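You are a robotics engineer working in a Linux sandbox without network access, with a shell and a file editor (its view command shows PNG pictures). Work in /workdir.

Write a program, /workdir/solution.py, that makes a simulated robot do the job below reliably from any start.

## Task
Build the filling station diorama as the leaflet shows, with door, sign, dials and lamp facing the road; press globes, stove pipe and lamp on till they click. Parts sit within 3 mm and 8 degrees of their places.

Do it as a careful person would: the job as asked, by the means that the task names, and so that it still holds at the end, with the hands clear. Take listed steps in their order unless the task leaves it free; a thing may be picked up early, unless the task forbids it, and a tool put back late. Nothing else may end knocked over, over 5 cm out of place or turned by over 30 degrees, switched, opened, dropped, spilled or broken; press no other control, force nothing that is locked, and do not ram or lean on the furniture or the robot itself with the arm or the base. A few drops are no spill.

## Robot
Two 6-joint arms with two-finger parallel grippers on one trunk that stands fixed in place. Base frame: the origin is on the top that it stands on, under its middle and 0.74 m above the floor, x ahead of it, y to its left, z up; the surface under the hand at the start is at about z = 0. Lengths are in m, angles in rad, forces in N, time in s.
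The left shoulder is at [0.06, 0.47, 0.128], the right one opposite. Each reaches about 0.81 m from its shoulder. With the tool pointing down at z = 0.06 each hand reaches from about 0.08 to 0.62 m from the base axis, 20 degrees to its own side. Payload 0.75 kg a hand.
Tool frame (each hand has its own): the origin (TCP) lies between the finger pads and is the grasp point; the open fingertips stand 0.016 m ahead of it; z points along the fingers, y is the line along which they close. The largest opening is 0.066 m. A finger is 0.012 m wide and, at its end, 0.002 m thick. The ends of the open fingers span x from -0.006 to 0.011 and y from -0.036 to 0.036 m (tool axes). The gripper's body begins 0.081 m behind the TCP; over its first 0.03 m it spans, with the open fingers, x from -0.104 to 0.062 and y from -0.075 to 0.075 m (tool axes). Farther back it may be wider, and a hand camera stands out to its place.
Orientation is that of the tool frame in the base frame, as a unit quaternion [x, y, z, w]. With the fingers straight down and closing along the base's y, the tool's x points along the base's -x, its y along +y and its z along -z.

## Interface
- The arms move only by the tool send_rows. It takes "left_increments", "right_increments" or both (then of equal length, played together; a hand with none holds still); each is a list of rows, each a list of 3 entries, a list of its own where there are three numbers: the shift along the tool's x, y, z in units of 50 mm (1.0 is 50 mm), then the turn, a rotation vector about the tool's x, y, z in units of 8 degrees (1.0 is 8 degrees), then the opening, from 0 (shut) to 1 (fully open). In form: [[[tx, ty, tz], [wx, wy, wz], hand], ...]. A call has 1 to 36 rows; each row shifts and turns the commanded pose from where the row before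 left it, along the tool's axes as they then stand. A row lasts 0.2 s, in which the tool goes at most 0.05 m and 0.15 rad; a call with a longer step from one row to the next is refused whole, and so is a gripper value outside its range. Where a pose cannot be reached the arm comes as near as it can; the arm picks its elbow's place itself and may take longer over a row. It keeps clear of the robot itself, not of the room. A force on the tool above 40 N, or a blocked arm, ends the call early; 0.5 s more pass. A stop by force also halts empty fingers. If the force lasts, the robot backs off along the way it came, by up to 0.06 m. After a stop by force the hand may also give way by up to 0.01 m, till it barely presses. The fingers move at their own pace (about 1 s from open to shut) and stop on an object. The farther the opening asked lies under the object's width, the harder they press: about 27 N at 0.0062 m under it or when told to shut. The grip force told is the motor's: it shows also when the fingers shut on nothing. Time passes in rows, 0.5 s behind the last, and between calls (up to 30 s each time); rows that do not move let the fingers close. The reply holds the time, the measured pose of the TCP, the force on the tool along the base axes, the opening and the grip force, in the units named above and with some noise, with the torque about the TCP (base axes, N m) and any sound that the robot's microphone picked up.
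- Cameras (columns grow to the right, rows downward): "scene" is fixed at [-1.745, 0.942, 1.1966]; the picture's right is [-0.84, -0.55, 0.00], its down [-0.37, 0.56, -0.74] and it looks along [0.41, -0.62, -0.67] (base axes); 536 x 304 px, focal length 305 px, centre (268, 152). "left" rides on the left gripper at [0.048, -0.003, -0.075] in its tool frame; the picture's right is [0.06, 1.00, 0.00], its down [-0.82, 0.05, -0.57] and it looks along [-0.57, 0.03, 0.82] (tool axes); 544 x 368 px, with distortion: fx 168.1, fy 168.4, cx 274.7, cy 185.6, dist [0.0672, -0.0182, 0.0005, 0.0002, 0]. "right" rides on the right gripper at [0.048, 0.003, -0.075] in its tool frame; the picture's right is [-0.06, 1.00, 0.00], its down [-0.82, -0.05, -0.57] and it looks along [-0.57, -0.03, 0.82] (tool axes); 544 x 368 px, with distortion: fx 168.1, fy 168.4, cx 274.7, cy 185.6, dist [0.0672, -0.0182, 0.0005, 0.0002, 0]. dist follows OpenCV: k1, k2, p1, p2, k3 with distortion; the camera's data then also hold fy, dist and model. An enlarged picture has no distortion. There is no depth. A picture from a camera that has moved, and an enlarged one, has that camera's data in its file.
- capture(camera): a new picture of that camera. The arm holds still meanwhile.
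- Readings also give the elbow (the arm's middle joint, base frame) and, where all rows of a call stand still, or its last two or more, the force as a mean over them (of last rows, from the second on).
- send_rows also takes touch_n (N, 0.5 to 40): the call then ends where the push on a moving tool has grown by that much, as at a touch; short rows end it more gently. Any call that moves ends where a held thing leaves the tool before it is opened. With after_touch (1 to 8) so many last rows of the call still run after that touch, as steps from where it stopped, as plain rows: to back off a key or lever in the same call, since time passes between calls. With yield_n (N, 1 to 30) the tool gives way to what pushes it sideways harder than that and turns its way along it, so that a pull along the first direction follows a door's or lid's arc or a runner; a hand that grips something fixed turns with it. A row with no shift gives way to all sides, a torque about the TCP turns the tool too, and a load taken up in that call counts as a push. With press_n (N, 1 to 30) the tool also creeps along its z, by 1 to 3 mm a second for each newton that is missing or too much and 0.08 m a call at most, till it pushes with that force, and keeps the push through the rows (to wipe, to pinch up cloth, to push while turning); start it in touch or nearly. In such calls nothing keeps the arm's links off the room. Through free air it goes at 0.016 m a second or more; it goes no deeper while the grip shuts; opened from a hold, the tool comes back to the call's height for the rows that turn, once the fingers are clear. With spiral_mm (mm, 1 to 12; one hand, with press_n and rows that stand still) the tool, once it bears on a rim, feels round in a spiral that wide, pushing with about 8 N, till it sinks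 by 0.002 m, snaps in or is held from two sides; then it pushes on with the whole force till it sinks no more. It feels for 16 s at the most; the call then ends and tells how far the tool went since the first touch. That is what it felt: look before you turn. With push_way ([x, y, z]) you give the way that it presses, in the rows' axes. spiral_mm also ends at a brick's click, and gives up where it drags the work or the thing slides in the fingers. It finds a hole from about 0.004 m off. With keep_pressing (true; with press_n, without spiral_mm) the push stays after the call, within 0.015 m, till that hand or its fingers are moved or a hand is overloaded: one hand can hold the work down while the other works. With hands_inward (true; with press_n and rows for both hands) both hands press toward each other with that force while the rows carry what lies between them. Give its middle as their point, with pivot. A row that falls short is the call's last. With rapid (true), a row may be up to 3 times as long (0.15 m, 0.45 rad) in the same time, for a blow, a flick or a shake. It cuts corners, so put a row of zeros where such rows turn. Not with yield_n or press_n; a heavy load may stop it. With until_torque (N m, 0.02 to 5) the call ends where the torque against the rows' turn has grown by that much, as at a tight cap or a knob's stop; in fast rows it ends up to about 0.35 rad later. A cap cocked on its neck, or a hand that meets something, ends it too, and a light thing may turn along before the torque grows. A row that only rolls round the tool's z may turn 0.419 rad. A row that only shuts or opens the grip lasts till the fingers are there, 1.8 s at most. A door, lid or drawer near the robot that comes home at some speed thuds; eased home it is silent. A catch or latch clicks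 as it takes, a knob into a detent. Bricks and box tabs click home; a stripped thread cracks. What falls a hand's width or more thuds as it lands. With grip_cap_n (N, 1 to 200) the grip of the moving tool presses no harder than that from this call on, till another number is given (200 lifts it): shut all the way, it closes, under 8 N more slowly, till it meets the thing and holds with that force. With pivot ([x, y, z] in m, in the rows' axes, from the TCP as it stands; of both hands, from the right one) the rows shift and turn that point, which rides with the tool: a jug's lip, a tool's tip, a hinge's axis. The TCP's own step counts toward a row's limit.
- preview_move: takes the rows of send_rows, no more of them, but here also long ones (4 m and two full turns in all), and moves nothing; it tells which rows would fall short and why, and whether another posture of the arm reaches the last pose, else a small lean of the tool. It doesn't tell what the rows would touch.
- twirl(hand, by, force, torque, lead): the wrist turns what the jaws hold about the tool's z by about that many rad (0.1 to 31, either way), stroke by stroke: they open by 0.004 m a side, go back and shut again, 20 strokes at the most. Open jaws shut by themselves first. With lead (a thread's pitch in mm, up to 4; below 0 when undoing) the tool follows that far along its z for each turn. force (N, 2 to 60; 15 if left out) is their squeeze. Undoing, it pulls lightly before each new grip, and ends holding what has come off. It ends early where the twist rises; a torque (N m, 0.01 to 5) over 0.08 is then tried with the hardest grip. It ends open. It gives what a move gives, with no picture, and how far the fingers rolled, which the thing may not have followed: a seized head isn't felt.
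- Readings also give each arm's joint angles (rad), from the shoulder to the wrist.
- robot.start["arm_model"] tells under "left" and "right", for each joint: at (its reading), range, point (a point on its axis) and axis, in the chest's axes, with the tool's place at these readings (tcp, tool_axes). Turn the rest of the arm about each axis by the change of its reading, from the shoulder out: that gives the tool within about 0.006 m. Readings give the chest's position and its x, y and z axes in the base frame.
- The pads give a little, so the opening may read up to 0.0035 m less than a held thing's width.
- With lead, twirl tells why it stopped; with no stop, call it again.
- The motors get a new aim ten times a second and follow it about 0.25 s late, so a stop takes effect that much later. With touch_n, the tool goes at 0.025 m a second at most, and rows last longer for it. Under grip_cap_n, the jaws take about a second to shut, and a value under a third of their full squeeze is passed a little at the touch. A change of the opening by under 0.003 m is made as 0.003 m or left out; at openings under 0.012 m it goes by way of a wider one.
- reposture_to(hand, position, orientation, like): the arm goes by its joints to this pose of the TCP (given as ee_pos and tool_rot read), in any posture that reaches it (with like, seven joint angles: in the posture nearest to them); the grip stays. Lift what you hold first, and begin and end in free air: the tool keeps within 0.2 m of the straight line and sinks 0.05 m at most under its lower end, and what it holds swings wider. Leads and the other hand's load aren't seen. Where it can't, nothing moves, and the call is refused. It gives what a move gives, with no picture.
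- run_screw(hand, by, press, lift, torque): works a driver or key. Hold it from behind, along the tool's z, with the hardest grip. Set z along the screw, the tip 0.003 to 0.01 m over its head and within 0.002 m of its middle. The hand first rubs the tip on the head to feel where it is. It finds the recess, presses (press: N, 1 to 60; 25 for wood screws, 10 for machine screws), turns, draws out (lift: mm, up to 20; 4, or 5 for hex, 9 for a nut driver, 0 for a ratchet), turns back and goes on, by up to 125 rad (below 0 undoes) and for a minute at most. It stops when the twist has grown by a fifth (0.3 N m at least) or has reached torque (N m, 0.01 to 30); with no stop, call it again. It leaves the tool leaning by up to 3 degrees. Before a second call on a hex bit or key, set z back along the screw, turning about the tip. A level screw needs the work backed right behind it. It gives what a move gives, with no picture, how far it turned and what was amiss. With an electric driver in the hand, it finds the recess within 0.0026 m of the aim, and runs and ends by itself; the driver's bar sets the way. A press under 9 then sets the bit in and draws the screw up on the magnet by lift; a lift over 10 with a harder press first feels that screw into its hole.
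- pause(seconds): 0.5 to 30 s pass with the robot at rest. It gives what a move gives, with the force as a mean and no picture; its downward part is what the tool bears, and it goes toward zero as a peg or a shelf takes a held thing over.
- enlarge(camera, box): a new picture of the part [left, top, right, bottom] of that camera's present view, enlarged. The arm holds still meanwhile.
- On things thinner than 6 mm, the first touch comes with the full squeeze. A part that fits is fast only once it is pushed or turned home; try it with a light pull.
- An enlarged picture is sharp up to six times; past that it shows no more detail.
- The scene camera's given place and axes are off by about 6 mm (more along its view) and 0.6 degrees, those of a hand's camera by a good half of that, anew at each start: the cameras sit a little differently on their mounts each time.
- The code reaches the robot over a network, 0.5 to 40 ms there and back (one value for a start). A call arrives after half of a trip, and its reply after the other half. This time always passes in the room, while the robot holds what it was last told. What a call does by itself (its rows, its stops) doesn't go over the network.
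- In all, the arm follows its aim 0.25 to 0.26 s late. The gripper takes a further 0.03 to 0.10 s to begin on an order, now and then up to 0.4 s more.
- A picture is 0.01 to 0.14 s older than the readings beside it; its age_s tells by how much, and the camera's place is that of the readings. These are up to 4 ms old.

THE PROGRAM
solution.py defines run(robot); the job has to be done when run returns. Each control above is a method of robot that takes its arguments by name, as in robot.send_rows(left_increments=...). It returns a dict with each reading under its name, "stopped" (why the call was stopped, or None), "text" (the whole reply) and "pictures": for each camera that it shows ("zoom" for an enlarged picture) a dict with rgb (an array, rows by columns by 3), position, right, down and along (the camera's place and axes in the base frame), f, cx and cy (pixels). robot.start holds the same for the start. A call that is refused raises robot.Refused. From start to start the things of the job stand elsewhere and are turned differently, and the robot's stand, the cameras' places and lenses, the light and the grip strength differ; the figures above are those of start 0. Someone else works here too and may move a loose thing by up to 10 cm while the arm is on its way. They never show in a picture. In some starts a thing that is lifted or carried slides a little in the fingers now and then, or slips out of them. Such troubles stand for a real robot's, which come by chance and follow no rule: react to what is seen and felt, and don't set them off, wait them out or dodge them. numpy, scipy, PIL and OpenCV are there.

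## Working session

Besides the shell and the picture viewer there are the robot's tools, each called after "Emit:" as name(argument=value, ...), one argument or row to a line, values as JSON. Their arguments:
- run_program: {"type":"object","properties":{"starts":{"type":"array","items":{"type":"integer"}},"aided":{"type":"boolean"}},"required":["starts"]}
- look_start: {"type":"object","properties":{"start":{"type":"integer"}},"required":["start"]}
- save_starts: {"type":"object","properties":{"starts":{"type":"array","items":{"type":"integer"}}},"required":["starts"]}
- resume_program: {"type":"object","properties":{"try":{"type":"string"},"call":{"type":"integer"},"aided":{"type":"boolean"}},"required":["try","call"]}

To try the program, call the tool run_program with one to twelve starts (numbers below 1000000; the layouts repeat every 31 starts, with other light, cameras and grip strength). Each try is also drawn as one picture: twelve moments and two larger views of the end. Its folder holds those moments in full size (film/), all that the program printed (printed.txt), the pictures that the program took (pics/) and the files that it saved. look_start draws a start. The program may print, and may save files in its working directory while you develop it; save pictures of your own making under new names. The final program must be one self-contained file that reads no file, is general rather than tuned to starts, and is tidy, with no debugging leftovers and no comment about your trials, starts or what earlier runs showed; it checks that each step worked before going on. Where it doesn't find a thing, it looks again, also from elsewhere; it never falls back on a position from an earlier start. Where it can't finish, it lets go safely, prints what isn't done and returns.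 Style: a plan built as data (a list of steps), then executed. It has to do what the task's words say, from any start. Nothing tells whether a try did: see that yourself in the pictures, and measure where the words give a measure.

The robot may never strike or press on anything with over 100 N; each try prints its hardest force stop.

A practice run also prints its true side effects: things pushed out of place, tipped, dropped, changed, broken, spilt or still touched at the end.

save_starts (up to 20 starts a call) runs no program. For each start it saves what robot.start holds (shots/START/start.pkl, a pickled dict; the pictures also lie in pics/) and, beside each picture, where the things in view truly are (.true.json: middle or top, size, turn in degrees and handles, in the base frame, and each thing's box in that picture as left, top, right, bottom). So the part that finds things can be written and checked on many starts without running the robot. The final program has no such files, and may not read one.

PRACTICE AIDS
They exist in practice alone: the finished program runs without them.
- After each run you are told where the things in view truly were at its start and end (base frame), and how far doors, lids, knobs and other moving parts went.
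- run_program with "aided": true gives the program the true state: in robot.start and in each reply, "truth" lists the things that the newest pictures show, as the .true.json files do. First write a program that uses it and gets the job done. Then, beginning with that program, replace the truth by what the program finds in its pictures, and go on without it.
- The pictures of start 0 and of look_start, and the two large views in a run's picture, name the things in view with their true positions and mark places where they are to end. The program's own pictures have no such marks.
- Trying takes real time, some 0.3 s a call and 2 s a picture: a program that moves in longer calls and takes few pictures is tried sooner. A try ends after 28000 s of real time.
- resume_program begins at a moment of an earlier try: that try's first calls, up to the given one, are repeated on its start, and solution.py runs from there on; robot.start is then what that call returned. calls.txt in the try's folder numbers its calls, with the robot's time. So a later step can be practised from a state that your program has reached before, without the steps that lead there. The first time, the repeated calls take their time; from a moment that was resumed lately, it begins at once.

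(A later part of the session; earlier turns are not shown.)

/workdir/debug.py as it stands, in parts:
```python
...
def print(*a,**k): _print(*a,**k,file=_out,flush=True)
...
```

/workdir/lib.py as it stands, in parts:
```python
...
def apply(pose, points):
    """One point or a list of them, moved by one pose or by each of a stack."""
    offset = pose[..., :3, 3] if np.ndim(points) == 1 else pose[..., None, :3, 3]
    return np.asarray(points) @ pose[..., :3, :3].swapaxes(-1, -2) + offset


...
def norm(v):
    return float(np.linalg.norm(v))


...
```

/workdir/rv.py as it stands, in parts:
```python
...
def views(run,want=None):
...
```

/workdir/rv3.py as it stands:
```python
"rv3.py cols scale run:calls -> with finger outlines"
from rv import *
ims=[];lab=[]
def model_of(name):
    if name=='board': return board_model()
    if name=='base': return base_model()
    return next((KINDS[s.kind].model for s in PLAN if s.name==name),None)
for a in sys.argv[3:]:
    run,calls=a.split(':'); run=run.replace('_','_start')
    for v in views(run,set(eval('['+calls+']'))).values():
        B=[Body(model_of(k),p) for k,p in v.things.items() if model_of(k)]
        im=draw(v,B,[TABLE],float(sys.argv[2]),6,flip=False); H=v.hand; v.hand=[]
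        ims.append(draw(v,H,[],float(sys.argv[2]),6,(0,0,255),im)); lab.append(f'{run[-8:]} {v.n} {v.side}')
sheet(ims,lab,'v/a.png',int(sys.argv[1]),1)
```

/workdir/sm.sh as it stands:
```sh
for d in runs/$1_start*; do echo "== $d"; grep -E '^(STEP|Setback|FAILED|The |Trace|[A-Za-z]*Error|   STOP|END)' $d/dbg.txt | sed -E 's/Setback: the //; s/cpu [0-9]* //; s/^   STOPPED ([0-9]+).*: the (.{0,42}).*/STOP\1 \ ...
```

Emit:
run_program(
  starts=[36,45,92,137,138,139,140,141,142,143],
)

```text
start 36: the program ran to its end; ended at 1099 s after 683 calls; force stops 0; side effects: none; picture: runs/037_start36/film.png
truly, at the start (base frame, m): shop counter middle [0.319, 0.256, 0.024], turned 100.0 degrees; brick back wall middle [0.427, 0.211, 0.047], turned -90.0 degrees; brick side wall middle [0.355, 0.236, 0.047], turned -90.0 degrees; brick side wall middle [0.283, 0.236, 0.047], turned -90.0 degrees; shop front middle [0.295, 0.116, 0.047], turned 0.0 degrees; flat roof middle [0.407, -0.359, 0.02], turned -88.0 degrees; garage sign middle [0.427, 0.101, 0.024], turned -90.0 degrees; pump island middle [0.291, -0.316, 0.019], turned 126.0 degrees; oil drum middle [0.239, -0.489, 0.025], turned 36.0 degrees; picket fence middle [0.197, 0.096, 0.029], turned -90.0 degrees; stove pipe middle [0.33, -0.47, 0.017], turned 37.0 degrees; street lamp middle [0.463, -0.454, 0.013], turned 49.0 degrees; diorama base middle [0.325, -0.109, 0.059], turned -90.0 degrees; blue project board middle [0.315, -0.109, 0.01], turned -90.0 degrees; diorama leaflet middle [0.59, -0.094, 0.133], turned -92.0 degrees
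truly, at the end (base frame, m): brick side wall middle [0.366, -0.095, 0.063], turned 0.0 degrees; shop front middle [0.336, -0.044, 0.063], turned -90.0 degrees; flat roof middle [0.367, -0.045, 0.112], turned -90.0 degrees; garage sign middle [0.337, -0.045, 0.125], turned -90.0 degrees; pump island middle [0.28, -0.164, 0.035], turned 90.0 degrees; red petrol pump middle [0.28, -0.141, 0.067], turned -90.0 degrees; yellow petrol pump middle [0.28, -0.187, 0.067], turned -90.0 degrees; oil drum middle [0.372, -0.142, 0.041], turned -65.0 degrees; picket fence middle [0.402, -0.189, 0.045], turned -90.0 degrees; stove pipe middle [0.387, -0.085, 0.129], turned -153.0 degrees; pump globe middle [0.28, -0.141, 0.104], turned -129.0 degrees; pump globe middle [0.28, -0.187, 0.104], turned 90.0 degrees; street lamp middle [0.337, -0.227, 0.078], turned -90.0 degrees; diorama base middle [0.326, -0.109, 0.059], turned -90.0 degrees; blue project board middle [0.315, -0.109, 0.01], turned -90.0 degrees
missing []

start 45: the program ran to its end; ended at 1045 s after 683 calls; force stops 0; side effects: none; picture: runs/037_start45/film.png
truly, at the start (base frame, m): shop counter middle [0.241, 0.265, 0.024], turned -14.0 degrees; brick back wall middle [0.427, 0.261, 0.047], turned -90.0 degrees; brick side wall middle [0.355, 0.286, 0.047], turned -90.0 degrees; brick side wall middle [0.283, 0.286, 0.047], turned -90.0 degrees; shop front middle [0.295, 0.166, 0.047], turned 0.0 degrees; flat roof middle [0.407, -0.309, 0.02], turned -88.0 degrees; garage sign middle [0.427, 0.151, 0.024], turned -90.0 degrees; pump island middle [0.31, -0.304, 0.019], turned 86.0 degrees; picket fence middle [0.197, 0.146, 0.029], turned -90.0 degrees; street lamp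 middle [0.479, -0.383, 0.013], turned 57.0 degrees; diorama base middle [0.325, -0.059, 0.059], turned -90.0 degrees; blue project board middle [0.315, -0.059, 0.01], turned -90.0 degrees; diorama leaflet middle [0.587, -0.09, 0.133], turned -88.0 degrees
truly, at the end (base frame, m): brick side wall middle [0.366, -0.044, 0.063], turned 180.0 degrees; shop front middle [0.335, 0.006, 0.063], turned -90.0 degrees; flat roof middle [0.366, 0.006, 0.112], turned -90.0 degrees; garage sign middle [0.335, 0.005, 0.125], turned -90.0 degrees; pump island middle [0.279, -0.114, 0.035], turned 90.0 degrees; red petrol pump middle [0.279, -0.091, 0.067], turned -90.0 degrees; yellow petrol pump middle [0.28, -0.136, 0.067], turned -90.0 degrees; oil drum middle [0.371, -0.091, 0.041], turned -87.0 degrees; picket fence middle [0.401, -0.139, 0.045], turned -90.0 degrees; stove pipe middle [0.386, -0.034, 0.129], turned -58.0 degrees; pump globe middle [0.279, -0.091, 0.104], turned -119.0 degrees; pump globe middle [0.28, -0.136, 0.104], turned 91.0 degrees; street lamp middle [0.336, -0.177, 0.078], turned -90.0 degrees; diorama base middle [0.325, -0.059, 0.059], turned -90.0 degrees; blue project board middle [0.315, -0.059, 0.01], turned -90.0 degrees
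missing []

start 92: the program ran to its end; ended at 1086 s after 709 calls; force stops 0; side effects: none; picture: runs/037_start92/film.png
truly, at the start (base frame, m): shop counter middle [0.209, 0.345, 0.021], turned 138.0 degrees; brick back wall middle [0.427, 0.261, 0.047], turned -90.0 degrees; brick side wall middle [0.355, 0.286, 0.047], turned -90.0 degrees; brick side wall middle [0.283, 0.286, 0.047], turned -90.0 degrees; shop front middle [0.295, 0.166, 0.047], turned 0.0 degrees; flat roof middle [0.407, -0.309, 0.02], turned -88.0 degrees; garage sign middle [0.427, 0.151, 0.024], turned -90.0 degrees; pump island middle [0.31, -0.304, 0.019], turned 86.0 degrees; oil drum middle [0.274, -0.441, 0.025], turned 67.0 degrees; picket fence middle [0.197, 0.146, 0.029], turned -90.0 degrees; street lamp middle [0.466, -0.442, 0.013], turned 20.0 degrees; diorama base middle [0.325, -0.059, 0.059], turned -90.0 degrees; blue project board middle [0.315, -0.059, 0.01], turned -90.0 degrees; diorama leaflet middle [0.601, -0.035, 0.133], turned -90.0 degrees
truly, at the end (base frame, m): brick side wall middle [0.366, 0.056, 0.063], turned 180.0 degrees; brick side wall middle [0.366, -0.044, 0.063], turned -180.0 degrees; shop front middle [0.335, 0.006, 0.063], turned -90.0 degrees; flat roof middle [0.367, 0.006, 0.112], turned -90.0 degrees; garage sign middle [0.336, 0.006, 0.125], turned -90.0 degrees; pump island middle [0.279, -0.114, 0.035], turned 90.0 degrees; red petrol pump middle [0.279, -0.09, 0.067], turned -91.0 degrees; yellow petrol pump middle [0.279, -0.137, 0.067], turned -90.0 degrees; oil drum middle [0.371, -0.091, 0.041], turned -3.0 degrees; picket fence middle [0.401, -0.139, 0.045], turned -90.0 degrees; stove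 pipe middle [0.387, -0.034, 0.129], turned -161.0 degrees; pump globe middle [0.279, -0.137, 0.104], turned 12.0 degrees; pump globe middle [0.279, -0.09, 0.104], turned -106.0 degrees; street lamp middle [0.337, -0.177, 0.078], turned -90.0 degrees; diorama base middle [0.325, -0.059, 0.059], turned -90.0 degrees; blue project board middle [0.315, -0.059, 0.01], turned -90.0 degrees
missing []

start 137: the program ran to its end; ended at 1220 s after 731 calls; force stops 0; side effects: none; picture: runs/037_start137/film.png
truly, at the start (base frame, m): shop counter middle [0.209, 0.413, 0.01], turned 2.0 degrees; brick back wall middle [0.427, 0.311, 0.047], turned -90.0 degrees; brick side wall middle [0.355, 0.336, 0.047], turned -90.0 degrees; brick side wall middle [0.283, 0.336, 0.047], turned -90.0 degrees; shop front middle [0.295, 0.216, 0.047], turned 0.0 degrees; flat roof middle [0.407, -0.259, 0.02], turned -88.0 degrees; garage sign middle [0.427, 0.201, 0.024], turned -90.0 degrees; pump island middle [0.287, -0.217, 0.019], turned -26.0 degrees; red petrol pump middle [0.191, -0.092, 0.04], turned -123.0 degrees; yellow petrol pump middle [0.18, -0.142, 0.04], turned -24.0 degrees; picket fence middle [0.197, 0.196, 0.029], turned -90.0 degrees; stove pipe middle [0.265, -0.346, 0.017], turned 175.0 degrees; pump globe middle [0.282, 0.178, 0.018], turned 31.0 degrees; street lamp middle [0.322, -0.341, 0.017], turned 137.0 degrees; diorama base middle [0.325, -0.009, 0.059], turned -90.0 degrees; blue project board middle [0.315, -0.009, 0.01], turned -90.0 degrees
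truly, at the end (base frame, m): brick side wall middle [0.367, 0.006, 0.063], turned 180.0 degrees; brick side wall middle [0.366, 0.106, 0.063], turned 0.0 degrees; shop front middle [0.335, 0.056, 0.063], turned -90.0 degrees; flat roof middle [0.366, 0.056, 0.112], turned -90.0 degrees; garage sign middle [0.335, 0.056, 0.125], turned -90.0 degrees; pump island middle [0.279, -0.064, 0.035], turned -90.0 degrees; red petrol pump middle [0.279, -0.041, 0.067], turned -91.0 degrees; yellow petrol pump middle [0.279, -0.087, 0.067], turned -90.0 degrees; oil drum middle [0.371, -0.041, 0.041], turned -62.0 degrees; picket fence middle [0.401, -0.089, 0.045], turned -90.0 degrees; stove pipe middle [0.386, 0.016, 0.129], turned 103.0 degrees; pump globe middle [0.279, -0.041, 0.104], turned -61.0 degrees; pump globe middle [0.279, -0.087, 0.104], turned 120.0 degrees; street lamp middle [0.337, -0.127, 0.078], turned -89.0 degrees
missing []

start 138: the program ran to its end; ended at 974 s after 617 calls; force stops 0; side effects: none; picture: runs/037_start138/film.png
truly, at the start (base frame, m): shop counter middle [0.241, 0.265, 0.024], turned -14.0 degrees; brick back wall middle [0.427, 0.261, 0.047], turned -90.0 degrees; brick side wall middle [0.355, 0.286, 0.047], turned -90.0 degrees; brick side wall middle [0.283, 0.286, 0.047], turned -90.0 degrees; shop front middle [0.295, 0.166, 0.047], turned 0.0 degrees; flat roof middle [0.407, -0.309, 0.02], turned -88.0 degrees; garage sign middle [0.427, 0.151, 0.024], turned -90.0 degrees; pump island middle [0.31, -0.304, 0.019], turned 86.0 degrees; red petrol pump middle [0.206, 0.043, 0.04], turned 43.0 degrees; yellow petrol pump middle [0.256, -0.33, 0.04], turned 122.0 degrees; picket fence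 middle [0.197, 0.146, 0.029], turned -90.0 degrees; street lamp middle [0.479, -0.382, 0.013], turned 57.0 degrees; diorama base middle [0.325, -0.059, 0.059], turned -90.0 degrees; blue project board middle [0.315, -0.059, 0.01], turned -90.0 degrees; diorama leaflet middle [0.587, -0.089, 0.133], turned -88.0 degrees
truly, at the end (base frame, m): brick side wall middle [0.366, -0.043, 0.063], turned 180.0 degrees; shop front middle [0.335, 0.006, 0.063], turned -90.0 degrees; flat roof middle [0.366, 0.007, 0.112], turned -90.0 degrees; garage sign middle [0.334, 0.007, 0.125], turned -90.0 degrees; pump island middle [0.279, -0.113, 0.035], turned 90.0 degrees; red petrol pump middle [0.279, -0.091, 0.067], turned -90.0 degrees; yellow petrol pump middle [0.279, -0.136, 0.067], turned -90.0 degrees; oil drum middle [0.371, -0.09, 0.041], turned -82.0 degrees; picket fence middle [0.401, -0.139, 0.045], turned -90.0 degrees; stove pipe middle [0.386, -0.033, 0.129], turned -64.0 degrees; pump globe middle [0.279, -0.091, 0.104], turned -101.0 degrees; pump globe middle [0.279, -0.136, 0.104], turned 91.0 degrees; street lamp middle [0.337, -0.177, 0.078], turned -89.0 degrees; diorama base middle [0.325, -0.059, 0.059], turned -90.0 degrees; blue project board middle [0.315, -0.059, 0.01], turned -90.0 degrees
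missing []

start 139: the program ran to its end; ended at 1225 s after 752 calls; force stops 0; side effects: none; picture: runs/037_start139/film.png
truly, at the start (base frame, m): shop counter middle [0.238, 0.406, 0.01], turned 6.0 degrees; brick back wall middle [0.477, 0.311, 0.047], turned -90.0 degrees; brick side wall middle [0.405, 0.336, 0.047], turned -90.0 degrees; brick side wall middle [0.333, 0.336, 0.047], turned -90.0 degrees; shop front middle [0.345, 0.216, 0.047], turned 0.0 degrees; flat roof middle [0.464, -0.249, 0.02], turned 94.0 degrees; garage sign middle [0.477, 0.201, 0.024], turned -90.0 degrees; pump island middle [0.342, -0.23, 0.019], turned 49.0 degrees; red petrol pump middle [0.234, -0.176, 0.04], turned 76.0 degrees; yellow petrol pump middle [0.231, -0.124, 0.04], turned -48.0 degrees; oil drum middle [0.258, -0.33, 0.025], turned -58.0 degrees; picket fence middle [0.247, 0.196, 0.029], turned -90.0 degrees; stove pipe middle [0.405, -0.45, 0.008], turned 67.0 degrees; pump globe middle [0.224, 0.262, 0.018], turned 85.0 degrees; pump globe middle [0.249, -0.243, 0.018], turned -67.0 degrees; street lamp middle [0.222, -0.378, 0.013], turned -141.0 degrees
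truly, at the end (base frame, m): brick side wall middle [0.417, 0.006, 0.063], turned -180.0 degrees; shop front middle [0.385, 0.056, 0.063], turned -90.0 degrees; flat roof middle [0.416, 0.056, 0.112], turned -90.0 degrees; garage sign middle [0.385, 0.056, 0.125], turned -90.0 degrees; pump island middle [0.329, -0.064, 0.035], turned 90.0 degrees; red petrol pump middle [0.329, -0.041, 0.067], turned -90.0 degrees; yellow petrol pump middle [0.33, -0.087, 0.067], turned -90.0 degrees; oil drum middle [0.422, -0.041, 0.041], turned 143.0 degrees; picket fence middle [0.451, -0.089, 0.045], turned -90.0 degrees; stove pipe middle [0.436, 0.017, 0.129], turned -97.0 degrees; pump globe middle [0.33, -0.087, 0.104], turned -13.0 degrees; pump globe middle [0.329, -0.041, 0.104], turned 59.0 degrees; street lamp middle [0.387, -0.127, 0.078], turned -90.0 degrees
missing []

start 140: the program ran to its end; ended at 1161 s after 711 calls; force stops 0; side effects: none; picture: runs/037_start140/film.png
truly, at the start (base frame, m): shop counter middle [0.226, 0.394, 0.021], turned 100.0 degrees; brick back wall middle [0.477, 0.311, 0.047], turned -90.0 degrees; brick side wall middle [0.405, 0.336, 0.047], turned -90.0 degrees; brick side wall middle [0.333, 0.336, 0.047], turned -90.0 degrees; shop front middle [0.345, 0.216, 0.047], turned 0.0 degrees; flat roof middle [0.457, -0.259, 0.02], turned -88.0 degrees; garage sign middle [0.477, 0.201, 0.024], turned -90.0 degrees; pump island middle [0.36, -0.254, 0.019], turned 86.0 degrees; red petrol pump middle [0.244, -0.099, 0.04], turned -116.0 degrees; oil drum middle [0.236, -0.377, 0.025], turned -25.0 degrees; picket fence middle [0.247, 0.196, 0.029], turned -90.0 degrees; stove pipe middle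 [0.295, -0.409, 0.013], turned 151.0 degrees; pump globe middle [0.243, 0.014, 0.018], turned -143.0 degrees; pump globe middle [0.355, 0.261, 0.018], turned 69.0 degrees; street lamp middle [0.386, -0.388, 0.014], turned -94.0 degrees; diorama base middle [0.375, -0.009, 0.059], turned -90.0 degrees
truly, at the end (base frame, m): shop counter middle [0.419, 0.056, 0.04], turned -90.0 degrees; brick back wall middle [0.447, 0.056, 0.063], turned 90.0 degrees; brick side wall middle [0.416, 0.106, 0.063], turned 180.0 degrees; brick side wall middle [0.416, 0.006, 0.063], turned 180.0 degrees; shop front middle [0.385, 0.056, 0.063], turned -90.0 degrees; flat roof middle [0.417, 0.056, 0.112], turned -90.0 degrees; garage sign middle [0.386, 0.056, 0.125], turned -90.0 degrees; pump island middle [0.329, -0.064, 0.035], turned 90.0 degrees; red petrol pump middle [0.33, -0.041, 0.067], turned -90.0 degrees; yellow petrol pump middle [0.33, -0.087, 0.067], turned -90.0 degrees; oil drum middle [0.421, -0.041, 0.041], turned 179.0 degrees; picket fence middle [0.451, -0.089, 0.045], turned -90.0 degrees; stove pipe middle [0.437, 0.016, 0.129], turned 102.0 degrees; pump globe middle [0.33, -0.087, 0.104], turned 105.0 degrees; pump globe middle [0.33, -0.041, 0.104], turned 75.0 degrees; street lamp middle [0.387, -0.127, 0.078], turned -89.0 degrees
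missing []

start 141: the program ran to its end; ended at 1151 s after 737 calls; force stops 0; side effects: none; picture: runs/037_start141/film.png
truly, at the start (base frame, m): shop counter middle [0.248, 0.279, 0.024], turned -107.0 degrees; brick back wall middle [0.477, 0.311, 0.047], turned -90.0 degrees; brick side wall middle [0.405, 0.336, 0.047], turned -90.0 degrees; brick side wall middle [0.333, 0.336, 0.047], turned -90.0 degrees; shop front middle [0.345, 0.216, 0.047], turned 0.0 degrees; flat roof middle [0.473, -0.238, 0.02], turned -87.0 degrees; garage sign middle [0.477, 0.201, 0.024], turned -90.0 degrees; pump island middle [0.36, -0.254, 0.019], turned 86.0 degrees; red petrol pump middle [0.222, -0.204, 0.04], turned 117.0 degrees; yellow petrol pump middle [0.307, -0.242, 0.04], turned -128.0 degrees; oil drum middle [0.344, -0.354, 0.025], turned 161.0 degrees; picket fence middle [0.247, 0.196, 0.029], turned -90.0 degrees; stove pipe middle [0.218, -0.409, 0.008], turned -96.0 degrees; pump globe middle [0.433, 0.212, 0.018], turned -105.0 degrees; pump globe middle [0.343, 0.161, 0.018], turned 121.0 degrees; street lamp middle [0.518, -0.368, 0.013], turned -8.0 degrees
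truly, at the end (base frame, m): shop counter middle [0.419, 0.056, 0.04], turned 90.0 degrees; brick side wall middle [0.416, 0.107, 0.063], turned -180.0 degrees; brick side wall middle [0.416, 0.006, 0.063], turned 180.0 degrees; shop front middle [0.385, 0.056, 0.063], turned -90.0 degrees; flat roof middle [0.416, 0.056, 0.112], turned -90.0 degrees; garage sign middle [0.385, 0.056, 0.125], turned -90.0 degrees; pump island middle [0.329, -0.064, 0.035], turned 90.0 degrees; red petrol pump middle [0.329, -0.041, 0.067], turned -90.0 degrees; yellow petrol pump middle [0.33, -0.087, 0.067], turned -91.0 degrees; oil drum middle [0.421, -0.041, 0.041], turned -8.0 degrees; picket fence middle [0.451, -0.089, 0.045], turned -90.0 degrees; stove pipe middle [0.436, 0.016, 0.129], turned 88.0 degrees; pump globe middle [0.329, -0.041, 0.104], turned -110.0 degrees; pump globe middle [0.33, -0.087, 0.104], turned 99.0 degrees; street lamp middle [0.387, -0.127, 0.078], turned -89.0 degrees
missing []

start 142: the program ran to its end; ended at 1024 s after 676 calls; force stops 0; side effects: none; picture: runs/037_start142/film.png
truly, at the start (base frame, m): shop counter middle [0.205, 0.194, 0.024], turned 88.0 degrees; brick back wall middle [0.427, 0.211, 0.047], turned -90.0 degrees; brick side wall middle [0.355, 0.236, 0.047], turned -90.0 degrees; brick side wall middle [0.283, 0.236, 0.047], turned -90.0 degrees; shop front middle [0.295, 0.116, 0.047], turned 0.0 degrees; flat roof middle [0.373, -0.393, 0.02], turned -95.0 degrees; garage sign middle [0.427, 0.101, 0.024], turned -90.0 degrees; pump island middle [0.197, -0.303, 0.019], turned 175.0 degrees; red petrol pump middle [0.184, -0.218, 0.04], turned -11.0 degrees; yellow petrol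 pump middle [0.179, -0.257, 0.04], turned -84.0 degrees; oil drum middle [0.241, -0.463, 0.025], turned -74.0 degrees; picket fence middle [0.197, 0.096, 0.029], turned -90.0 degrees; stove pipe middle [0.294, -0.415, 0.017], turned 117.0 degrees; pump globe middle [0.176, -0.382, 0.018], turned 61.0 degrees; street lamp middle [0.288, -0.478, 0.018], turned -82.0 degrees; diorama base middle [0.325, -0.109, 0.059], turned -90.0 degrees
truly, at the end (base frame, m): brick side wall middle [0.367, 0.006, 0.063], turned 180.0 degrees; brick side wall middle [0.366, -0.094, 0.063], turned 0.0 degrees; shop front middle [0.336, -0.044, 0.063], turned -90.0 degrees; flat roof middle [0.366, -0.044, 0.112], turned -90.0 degrees; garage sign middle [0.335, -0.045, 0.125], turned -90.0 degrees; pump island middle [0.28, -0.163, 0.035], turned 90.0 degrees; red petrol pump middle [0.28, -0.141, 0.067], turned -90.0 degrees; yellow petrol pump middle [0.28, -0.186, 0.067], turned -90.0 degrees; oil drum middle [0.371, -0.141, 0.041], turned -136.0 degrees; picket fence middle [0.401, -0.189, 0.045], turned -90.0 degrees; stove pipe middle [0.386, -0.085, 0.129], turned -140.0 degrees; pump globe middle [0.28, -0.186, 0.104], turned -85.0 degrees; pump globe middle [0.28, -0.141, 0.104], turned 58.0 degrees; street lamp middle [0.337, -0.227, 0.078], turned -92.0 degrees; diorama base middle [0.326, -0.109, 0.059], turned -90.0 degrees; blue project board middle [0.315, -0.109, 0.01], turned -90.0 degrees
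missing []

start 143: the program ran to its end; ended at 1047 s after 687 calls; force stops 0; side effects: none; picture: runs/037_start143/film.png
truly, at the start (base frame, m): shop counter middle [0.205, 0.334, 0.021], turned 174.0 degrees; brick back wall middle [0.477, 0.311, 0.047], turned -90.0 degrees; brick side wall middle [0.405, 0.336, 0.047], turned -90.0 degrees; brick side wall middle [0.333, 0.336, 0.047], turned -90.0 degrees; shop front middle [0.345, 0.216, 0.047], turned 0.0 degrees; flat roof middle [0.435, -0.286, 0.02], turned -1.0 degrees; garage sign middle [0.477, 0.201, 0.024], turned -90.0 degrees; pump island middle [0.317, -0.179, 0.019], turned 178.0 degrees; red petrol pump middle [0.244, -0.098, 0.04], turned -18.0 degrees; yellow petrol pump middle [0.281, -0.236, 0.04], turned 63.0 degrees; oil drum middle [0.311, -0.366, 0.025], turned 129.0 degrees; picket fence middle [0.247, 0.196, 0.029], turned -90.0 degrees; stove pipe middle [0.429, -0.354, 0.017], turned 24.0 degrees; pump globe middle [0.225, -0.201, 0.018], turned -110.0 degrees; pump globe middle [0.325, 0.168, 0.018], turned -162.0 degrees; street lamp middle [0.225, -0.387, 0.009], turned 59.0 degrees
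truly, at the end (base frame, m): brick side wall middle [0.416, 0.106, 0.063], turned -180.0 degrees; brick side wall middle [0.417, 0.006, 0.063], turned 180.0 degrees; shop front middle [0.386, 0.056, 0.063], turned -90.0 degrees; flat roof middle [0.417, 0.055, 0.112], turned -90.0 degrees; garage sign middle [0.386, 0.055, 0.125], turned -90.0 degrees; pump island middle [0.329, -0.064, 0.035], turned 90.0 degrees; red petrol pump middle [0.329, -0.041, 0.067], turned -90.0 degrees; yellow petrol pump middle [0.329, -0.088, 0.067], turned -88.0 degrees; oil drum middle [0.421, -0.041, 0.041], turned -21.0 degrees; picket fence middle [0.451, -0.089, 0.045], turned -90.0 degrees; stove pipe middle [0.437, 0.015, 0.129], turned 105.0 degrees; pump globe middle [0.329, -0.041, 0.104], turned -120.0 degrees; pump globe middle [0.329, -0.088, 0.104], turned 1.0 degrees; street lamp middle [0.387, -0.127, 0.078], turned -92.0 degrees
missing []
```

```bash
cd /workdir && bash sm.sh 037 2>&1 | cut -c1-200 | grep -v "^$" | sed 's/|END.*//' ; for s in 36 45 92 138; do head -5 runs/037_start$s/calls.txt | cut -c1-70 | tr '\n' ';'; echo; done
```

```text
== runs/037_start137
 612 red pump's globe|red pump's globe is not where it was thought to be.
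 688 yellow pump's globe
== runs/037_start138
 577 yellow pump's globe
== runs/037_start139
 716 yellow pump's globe
== runs/037_start140
 668 yellow pump's globe
== runs/037_start141
 641 red pump's globe|red pump's globe is not where it was thought to be.
 696 yellow pump's globe
== runs/037_start142
 621 yellow pump's globe|yellow pump's globe is not where it was thought to be.
== runs/037_start143
 647 yellow pump's globe
== runs/037_start36
 643 yellow pump's globe
== runs/037_start45
 643 yellow pump's globe
== runs/037_start92
 667 yellow pump's globe
1 5.4 s send_rows;2 11.3 s send_rows;3 11.3 s capture;4 11.3 s capture;5 17.8 s send_rows;
1 3.7 s send_rows;2 6.7 s send_rows;3 6.7 s capture;4 6.7 s capture;5 13.7 s send_rows;
1 3.1 s send_rows;2 6.6 s send_rows;3 6.7 s capture;4 6.7 s capture;5 13.2 s send_rows;
1 7.2 s send_rows;2 9.0 s send_rows;3 9.0 s capture;4 9.2 s enlarge;5 9.3 s enlarge;
```

View /workdir/runs/037_start36/film.png

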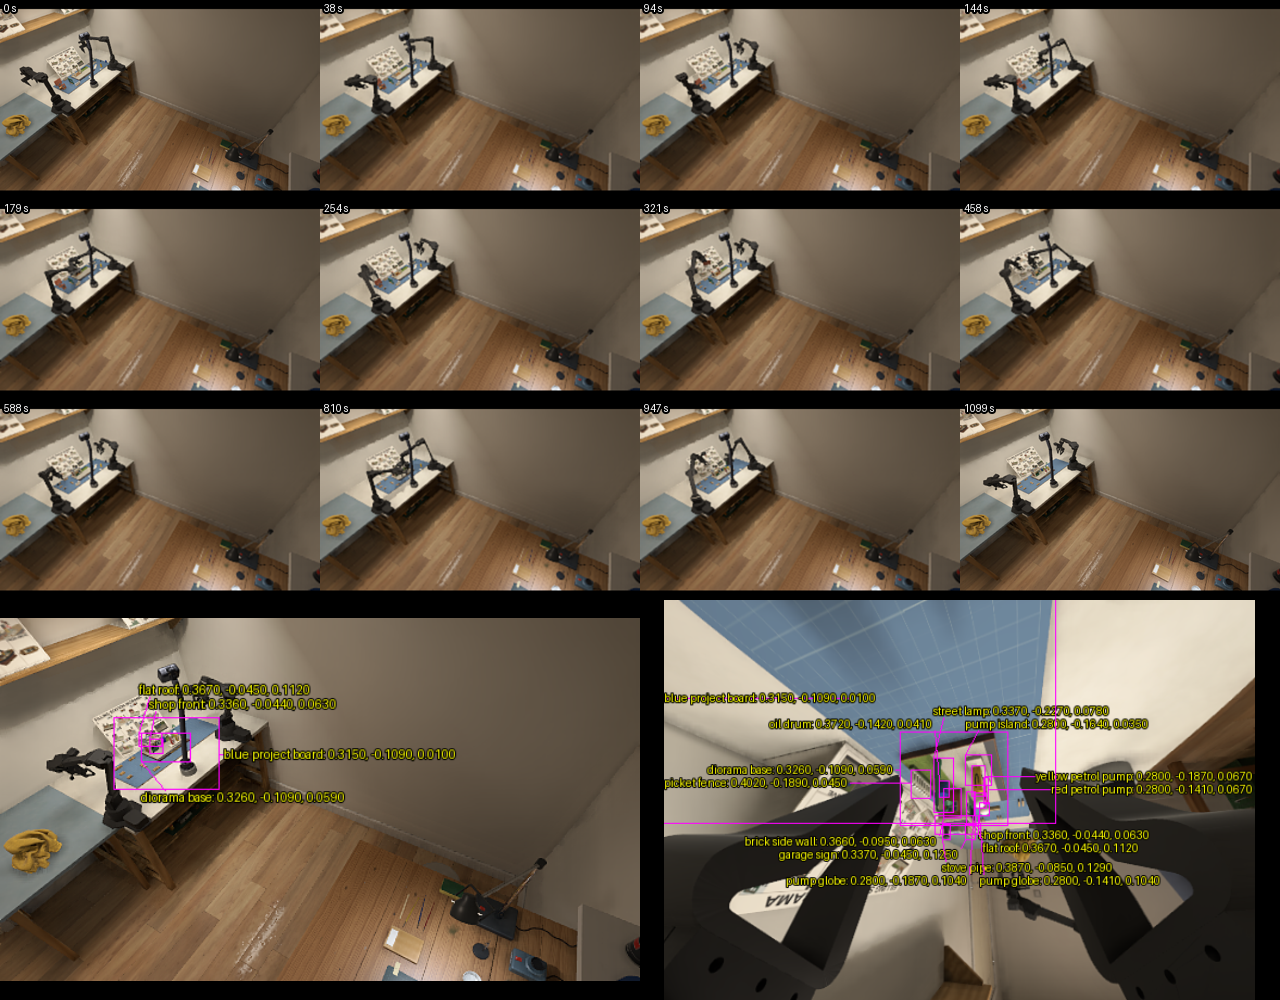

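```bash
cd /workdir && for r in 037_start137 037_start141 037_start142 036_start132; do echo == $r; grep -E "(seek|search|confirm|Setback).*globe" runs/$r/dbg.txt | cut -c1-230; done
```

```text
== 037_start137
  search 37 red pump's globe [275. 173.  18.] up0.2 e0.80 c0.56 | [ 174. -276.   18.] up0.3 e0.78 c0.38 | [ 525. -246.   13.] up-1.0 e0.31 c0.04 | [ 531. -256.    9.] up0.2 e0.29 c0.04 | [ 602. -243.    9.] up0.2 e0.21 c0.07 | [40
  seek 37 t40 red pump's globe 1.08 [275. 173.  18.]
  search 37 yellow pump's globe [ 174. -276.   18.] up0.3 e0.78 c0.38 | [ 525. -246.   13.] up-1.0 e0.31 c0.04 | [ 531. -256.    9.] up0.2 e0.29 c0.04 | [ 602. -243.    9.] up0.2 e0.21 c0.07 | [ 132. -563.    9.] up0.2 e0.23 c0.02
  seek 37 t40 yellow pump's globe 0.97 [ 174. -276.   18.]
  search 617 red pump's globe [275. 174.  19.] up0.2 e0.66 c0.65
  confirm 617 t1007 red pump's globe 0.66/0.65/0.91 0.66/0.65/0.91 moved [-0.6  0.4  1.9  1.   0.6 -0.2]
  search 619 red pump's globe [305. 151.  18.] up0.2 e0.25 c0.47
  confirm 619 t1009 red pump's globe 0.67/0.65/0.91 0.02/-0.88/0.21 0.03/-0.88/0.22 0.25/0.46/0.40 moved [ 0.  0. -0.  0.  0.  0.]
Setback: the red pump's globe is not where it was thought to be.
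  search 630 red pump's globe [317. 143.  18.] up0.2 e0.52 c0.45 | [378. 125.  35.] up0.2 e0.32 c-0.16 | [304.  92.  39.] up1.0 e0.17 c-0.02 | [207. 280.  18.] up0.2 e0.01 c0.00 | [407. 110. 109.] up-0.1 e0.00 c0.00 | [171. 190.  
  seek 630 t1027 red pump's globe 0.74 [317. 143.  18.]
  search 632 red pump's globe [316. 144.  20.] up0.2 e0.54 c0.58
  confirm 632 t1062 red pump's globe 0.53/0.58/0.84 0.54/0.58/0.84 moved [-0.8  1.2  1.9 -0.8 -1.2  0.4]
  search 634 red pump's globe [316. 144.  20.] up0.2 e0.84 c0.66
  confirm 634 t1065 red pump's globe 0.53/0.58/0.84 0.84/0.66/0.93 0.54/0.58/0.85 0.84/0.66/0.94 moved [ 0.5 -0.5 -0.2  0.1  0.6 -0.2]
  search 659 red pump's globe [267. 182.  20.] up0.2 e0.47 c0.49
  confirm 659 t1106 red pump's globe 0.46/0.50/0.82 0.46/0.50/0.83 moved [-2.9  1.5  2.   1.2  0.3 -0.8]
  search 661 red pump's globe [266. 181.  19.] up0.2 e0.54 c0.40
  confirm 661 t1108 red pump's globe 0.46/0.50/0.83 0.54/0.41/0.75 0.46/0.50/0.83 0.54/0.40/0.77 moved [-0.7 -1.5 -1.   0.5 -0.1  0.9]
  search 693 yellow pump's globe [ 173. -276.   18.] up0.3 e0.59 c0.17
  confirm 693 t1162 yellow pump's globe 0.59/0.16/0.79 0.58/0.16/0.79 moved [-0.2 -0.4  1.2 -0.9  1.2 -0.8]
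  search 695 yellow pump's globe [ 173. -276.   19.] up0.3 e0.76 c0.30
  confirm 695 t1165 yellow pump's globe 0.59/0.16/0.79 0.75/0.30/0.91 0.59/0.16/0.79 0.76/0.30/0.91 moved [-0.3  0.4  0.   1.1 -1.2  0.1]
== 037_start141
  search 37 red pump's globe [436. 220.  18.] up0.2 e0.74 c0.65 | [348. 166.  18.] up0.2 e0.65 c0.53 | [ 559. -247.    9.] up0.2 e0.42 c0.06 | [ 555. -245.    9.] up0.2 e0.41 c0.05 | [ 594. -246.    9.] up0.2 e0.33 c0.04 | [ 609. 
  seek 37 t39 red pump's globe 1.07 [436. 220.  18.]
  search 37 yellow pump's globe [348. 166.  18.] up0.2 e0.65 c0.53 | [ 559. -247.    9.] up0.2 e0.42 c0.06 | [ 555. -245.    9.] up0.2 e0.41 c0.05 | [ 594. -246.    9.] up0.2 e0.33 c0.04 | [ 609. -244.    9.] up0.2 e0.28 c0.03 | [
  seek 37 t39 yellow pump's globe 0.91 [348. 166.  18.]
  search 645 red pump's globe [435. 219.  19.] up0.2 e0.47 c0.43
  confirm 645 t1006 red pump's globe 0.47/0.43/0.86 0.47/0.43/0.86 moved [-1.8 -1.   1.7 -0.3 -1.8  0.7]
  search 647 red pump's globe [418. 209.  19.] up0.2 e0.40 c0.40
  confirm 647 t1008 red pump's globe 0.48/0.44/0.86 0.04/-0.35/0.30 0.02/-0.74/0.22 0.41/0.40/0.72 moved [-0.  0.  0.  0.  0.  0.]
Setback: the red pump's globe is not where it was thought to be.
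  search 657 red pump's globe [396. 179.  18.] up0.2 e0.65 c0.65 | [397. 181.  18.] up0.2 e0.31 c0.48 | [326. 134.  35.] up0.2 e0.32 c-0.07 | [369. 130.  35.] up0.2 e0.31 c-0.05 | [522. 160.  18.] up0.2 e0.26 c-0.02 | [529.  77.  
  seek 657 t1021 red pump's globe 0.98 [396. 179.  18.]
  search 659 red pump's globe [395. 180.  19.] up0.2 e0.56 c0.57
  confirm 659 t1031 red pump's globe 0.56/0.57/0.86 0.56/0.57/0.86 moved [-1.   0.7  1.5 -0.2  0.   0.3]
  search 661 red pump's globe [396. 180.  19.] up0.2 e0.59 c0.56
  confirm 661 t1033 red pump's globe 0.56/0.57/0.86 0.59/0.56/0.87 0.56/0.57/0.86 0.59/0.56/0.87 moved [ 0.4 -0.5 -0.1 -1.1  0.8 -0.6]
  search 700 yellow pump's globe [347. 169.  19.] up0.2 e0.58 c0.58
  confirm 700 t1097 yellow pump's globe 0.58/0.59/0.85 0.58/0.58/0.85 moved [-0.8  3.1  1.5 -0.4  0.4  1.1]
  search 702 yellow pump's globe [347. 168.  19.] up0.2 e0.74 c0.62
  confirm 702 t1099 yellow pump's globe 0.58/0.59/0.86 0.74/0.62/0.91 0.58/0.58/0.86 0.74/0.62/0.91 moved [-0.1 -0.7 -0.4  0.1  0.1 -0.3]
== 037_start142
  search 37 red pump's globe [ 178. -387.   18.] up0.2 e0.89 c0.60 | [ 132. -155.    9.] up0.2 e0.43 c0.03 | [ 135. -168.    9.] up0.2 e0.41 c0.04 | [398.  22.  35.] up0.2 e0.33 c-0.14 | [402. -70.  35.] up0.2 e0.29 c-0.13 | [ 535
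  seek 37 t37 red pump's globe 1.19 [ 178. -387.   18.]
  search 37 yellow pump's globe [ 132. -155.    9.] up0.2 e0.43 c0.03 | [ 135. -168.    9.] up0.2 e0.41 c0.04 | [398.  22.  35.] up0.2 e0.33 c-0.14 | [402. -70.  35.] up0.2 e0.29 c-0.13 | [ 535. -355.    9.] up0.2 e0.22 c-0.02 | [
  seek 37 t37 yellow pump's globe 0.45 [ 132. -155.    9.]
  search 586 red pump's globe [ 177. -388.   19.] up0.2 e0.48 c0.26
  confirm 586 t873 red pump's globe 0.48/0.26/0.77 0.48/0.26/0.78 moved [-0.2 -1.8  1.4  0.5  0.7  0.4]
  search 588 red pump's globe [ 177. -387.   19.] up0.2 e0.65 c0.42
  confirm 588 t876 red pump's globe 0.49/0.26/0.78 0.64/0.42/0.87 0.49/0.26/0.78 0.64/0.42/0.87 moved [-0.1  1.2 -0.3 -0.2 -0.8 -1. ]
  search 625 yellow pump's globe [ 139. -154.   13.] up1.0 e0.33 c0.04
  confirm 625 t934 yellow pump's globe 0.48/0.03/0.72 0.33/0.04/0.47 moved [ 0.3 -3.6  1.6  1.7 -1.7 -6.9]
  search 627 yellow pump's globe [ 108. -175.    9.] up0.2 e0.40 c0.04
  confirm 627 t936 yellow pump's globe 0.48/0.03/0.71 0.06/0.00/0.08 0.04/0.00/0.04 0.41/0.04/0.51 moved [0. 0. 0. 0. 0. 0.]
Setback: the yellow pump's globe is not where it was thought to be.
  search 637 yellow pump's globe [  88. -201.    9.] up0.2 e0.65 c0.02 | [  89. -202.    9.] up0.2 e0.46 c0.01 | [ 258. -133.   35.] up0.2 e0.44 c-0.01 | [ 257. -237.   35.] up0.2 e0.39 c-0.01 | [  99. -203.    9.] up0.2 e0.35 c0.
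  seek 637 t951 yellow pump's globe 0.66 [  88. -201.    9.]
  search 639 yellow pump's globe [  88. -201.   11.] up0.2 e0.65 c0.01
  confirm 639 t962 yellow pump's globe 0.65/0.01/0.76 0.65/0.01/0.74 moved [ 0.2 -0.5  1.6  1.2  0.9  2.3]
  search 641 yellow pump's globe [  88. -201.   11.] up0.2 e0.41 c0.09
  confirm 641 t964 yellow pump's globe 0.65/0.01/0.75 0.41/0.09/0.80 0.65/0.01/0.75 0.41/0.09/0.80 moved [ 0.4 -0.1  0.3 -0.2 -1.1  0.7]
== 036_start132
  search 37 red pump's globe [201. 214.  13.] up-1.0 e0.69 c0.01 | [188. -90.   9.] up0.2 e0.50 c0.04 | [204. 222.  11.] up0.3 e0.40 c0.02 | [ 252. -410.   13.] up-1.0 e0.35 c-0.04 | [187. -98.  13.] up1.0 e0.28 c0.03 | [ 392. -41
  seek 37 t38 red pump's globe 0.70 [201. 214.  13.]
  search 37 yellow pump's globe [188. -90.   9.] up0.2 e0.50 c0.04 | [ 252. -410.   13.] up-1.0 e0.35 c-0.04 | [187. -98.  13.] up1.0 e0.28 c0.03 | [ 392. -410.   13.] up-0.0 e0.27 c-0.01 | [206. 230.  13.] up1.0 e0.21 c0.00 | [ 3
  seek 37 t38 yellow pump's globe 0.52 [188. -90.   9.]
  search 680 red pump's globe [196. 216.   8.] up0.2 e0.46 c0.04
  confirm 680 t1061 red pump's globe 0.43/0.03/0.61 0.46/0.04/0.66 moved [-1.2 -0.5  0.1 -2.1  2.8  1.4]
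  search 682 red pump's globe [199. 214.  13.] up-1.0 e0.72 c0.03
  confirm 682 t1063 red pump's globe 0.45/0.04/0.63 0.71/0.03/0.79 0.43/0.04/0.62 0.71/0.03/0.79 moved [-0.9  0.3 -0.1  0.7 -1.5  0.9]
  search 704 red pump's globe [312. 191.  20.] up0.2 e0.53 c0.56
  confirm 704 t1096 red pump's globe 0.52/0.60/0.83 0.52/0.56/0.84 moved [ 1.   0.3  2.2  0.2 -0.2 -0.8]
  search 706 red pump's globe [311. 190.  19.] up0.2 e0.50 c0.44
  confirm 706 t1097 red pump's globe 0.52/0.59/0.84 0.49/0.49/0.82 0.53/0.56/0.85 0.51/0.44/0.82 moved [-0.   0.5 -0.4 -0.3  0.3  1. ]
  search 741 yellow pump's globe [189. -89.  11.] up0.2 e0.68 c0.03
  confirm 741 t1151 yellow pump's globe 0.68/0.03/0.84 0.68/0.03/0.84 moved [ 0.3  0.9  1.8  0.2 -1.3  2.1]
  search 743 yellow pump's globe [189. -89.  10.] up0.2 e0.44 c0.03
  confirm 743 t1153 yellow pump's globe 0.69/0.03/0.85 0.42/0.03/0.50 0.68/0.03/0.85 0.44/0.03/0.57 moved [-0.  0.  0.  0.  0.  0.]
Setback: the yellow pump's globe is not where it was thought to be.
  search 754 yellow pump's globe [189. -88.   9.] up0.2 e0.61 c0.03 | [ 191. -100.    9.] up0.2 e0.41 c0.04 | [305. -26.  35.] up0.2 e0.39 c-0.01 | [ 303. -137.   35.] up0.3 e0.38 c-0.02 | [179. -86.   9.] up0.2 e0.32 c0.03 | [ 19
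  seek 754 t1170 yellow pump's globe 0.38 [305. -26.  35.]
  search 791 yellow pump's globe [189. -88.   9.] up0.2 e0.61 c0.03 | [396. 121.  35.] up0.2 e0.40 c-0.06 | [ 183. -100.   13.] up1.0 e0.34 c0.03 | [ 379. -416.    9.] up0.2 e0.14 c0.00 | [449. 119.  35.] up0.2 e0.17 c-0.12 | [462
  seek 791 t1214 yellow pump's globe 0.38 [189. -88.   9.]
  search 827 yellow pump's globe [189. -92.   9.] up0.2 e0.69 c0.02 | [ 196. -103.   11.] up-0.3 e0.32 c0.02 | [523. 147.  12.] up0.5 e0.22 c-0.00 | [ 516. -169.   12.] up-0.2 e0.22 c0.00 | [ 519. -145.   14.] up-1.0 e0.20 c-0.02 
  seek 827 t1255 yellow pump's globe 0.45 [189. -92.   9.]
  search 829 yellow pump's globe [188. -90.  10.] up0.2 e0.57 c0.01
  confirm 829 t1270 yellow pump's globe 0.57/0.01/0.66 0.57/0.01/0.66 moved [-0.1  1.   1.6 -0.4  1.   2. ]
  search 831 yellow pump's globe [188. -90.  10.] up0.2 e0.68 c0.01
  confirm 831 t1272 yellow pump's globe 0.62/0.01/0.72 0.68/0.01/0.79 0.62/0.01/0.72 0.68/0.01/0.79 moved [-0.7 -0.3 -0.8 -1.   1.5  0.2]
  search 835 yellow pump's globe [189. -89.  11.] up0.2 e0.54 c0.03
  confirm 835 t1289 yellow pump's globe 0.62/0.01/0.72 0.69/0.01/0.80 0.54/0.03/0.75 0.62/0.01/0.72 0.68/0.01/0.79 0.54/0.03/0.73 moved [ 0.7  1.5  1.   0.6 -1.4  0.7]
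  search 837 yellow pump's globe [189. -89.  10.] up0.2 e0.51 c0.02
  confirm 837 t1292 yellow pump's globe 0.62/0.01/0.72 0.68/0.01/0.79 0.55/0.03/0.77 0.51/0.02/0.66 0.62/0.01/0.72 0.68/0.01/0.79 0.56/0.03/0.78 0.50/0.02/0.65 moved [-0.  -0.3 -0.6 -0.7  0.9  0.1]
```

```bash
cd /workdir && python rv3.py 3 1.0 037_137:617,619 037_141:645,647 037_142:625,627 && python - <<'E'
from rv import *
for run,a,b in (('037_start137',615,619),('037_start141',643,647),('037_start142',623,627)):
    V=views(run,{a+2,b}); 
    for n,v in V.items():
        g=[p for k,p in v.things.items() if 'globe' in k]
        tip=apply(v.tool,np.array([0,0,.016]))
        print(run,n,'tips at',(tip*1e3).round(),'nearest globe',min((norm(apply(p,np.array([0,0,.017]))-tip)*1e3 for p in g),default=-1))
E
```

```text
037_start137 617 tips at [232. 189. 101.] nearest globe 93.4685333458624
037_start137 619 tips at [285. 176.  65.] nearest globe 45.23913142103572
037_start141 645 tips at [407. 185. 102.] nearest globe 92.47813174032127
037_start141 647 tips at [400. 228.  52.] nearest globe 44.70073568904737
037_start142 625 tips at [ 113. -115.   88.] nearest globe 91.2963179222469
037_start142 627 tips at [ 155. -155.   54.] nearest globe 46.69635228605555
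```

View /workdir/v/a.png

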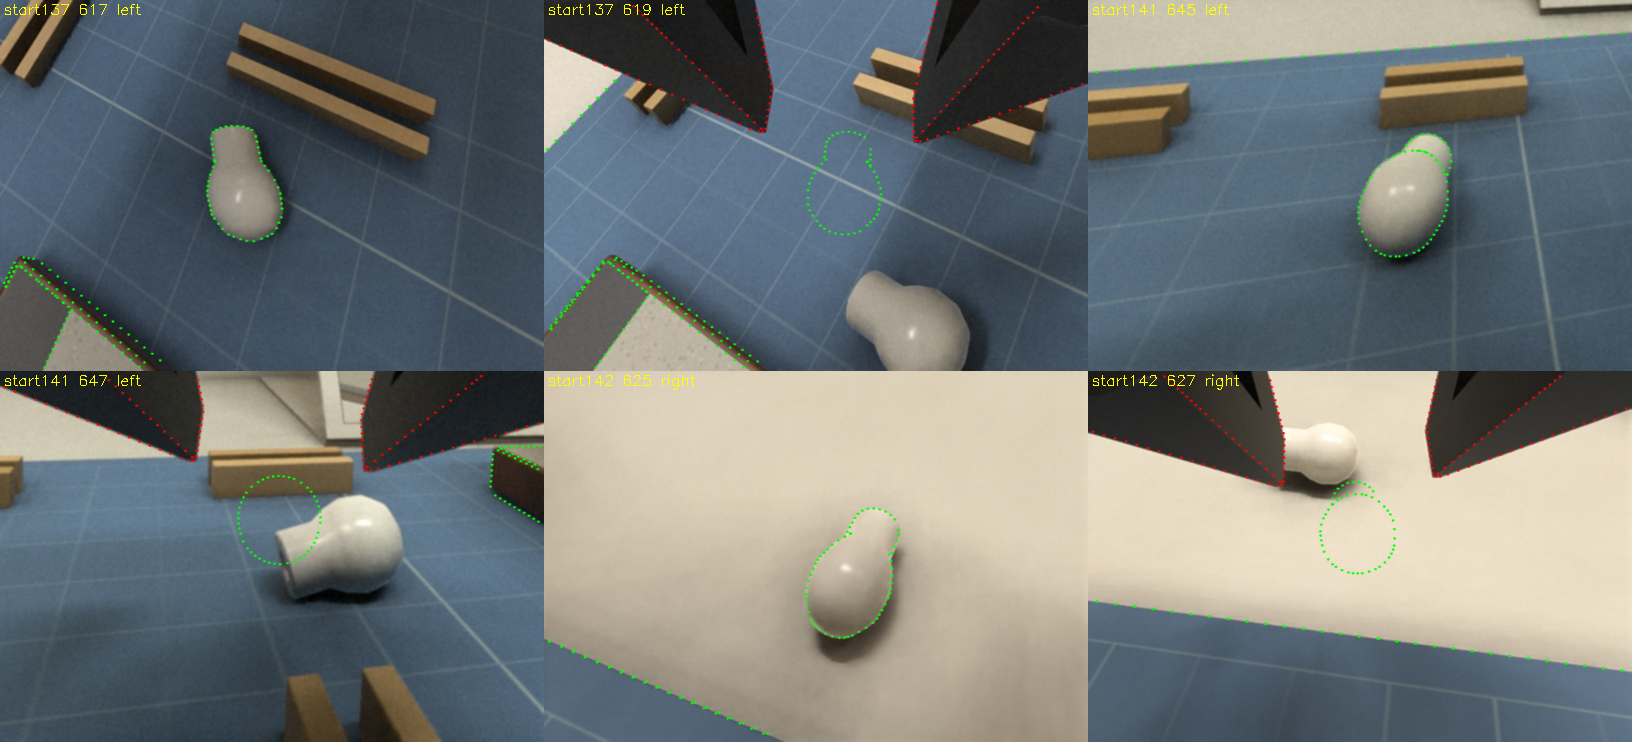

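```bash
cd /workdir && python rv3.py 3 1.0 036_132:741,743,829,831,835,837
```

```text
(no output)
```

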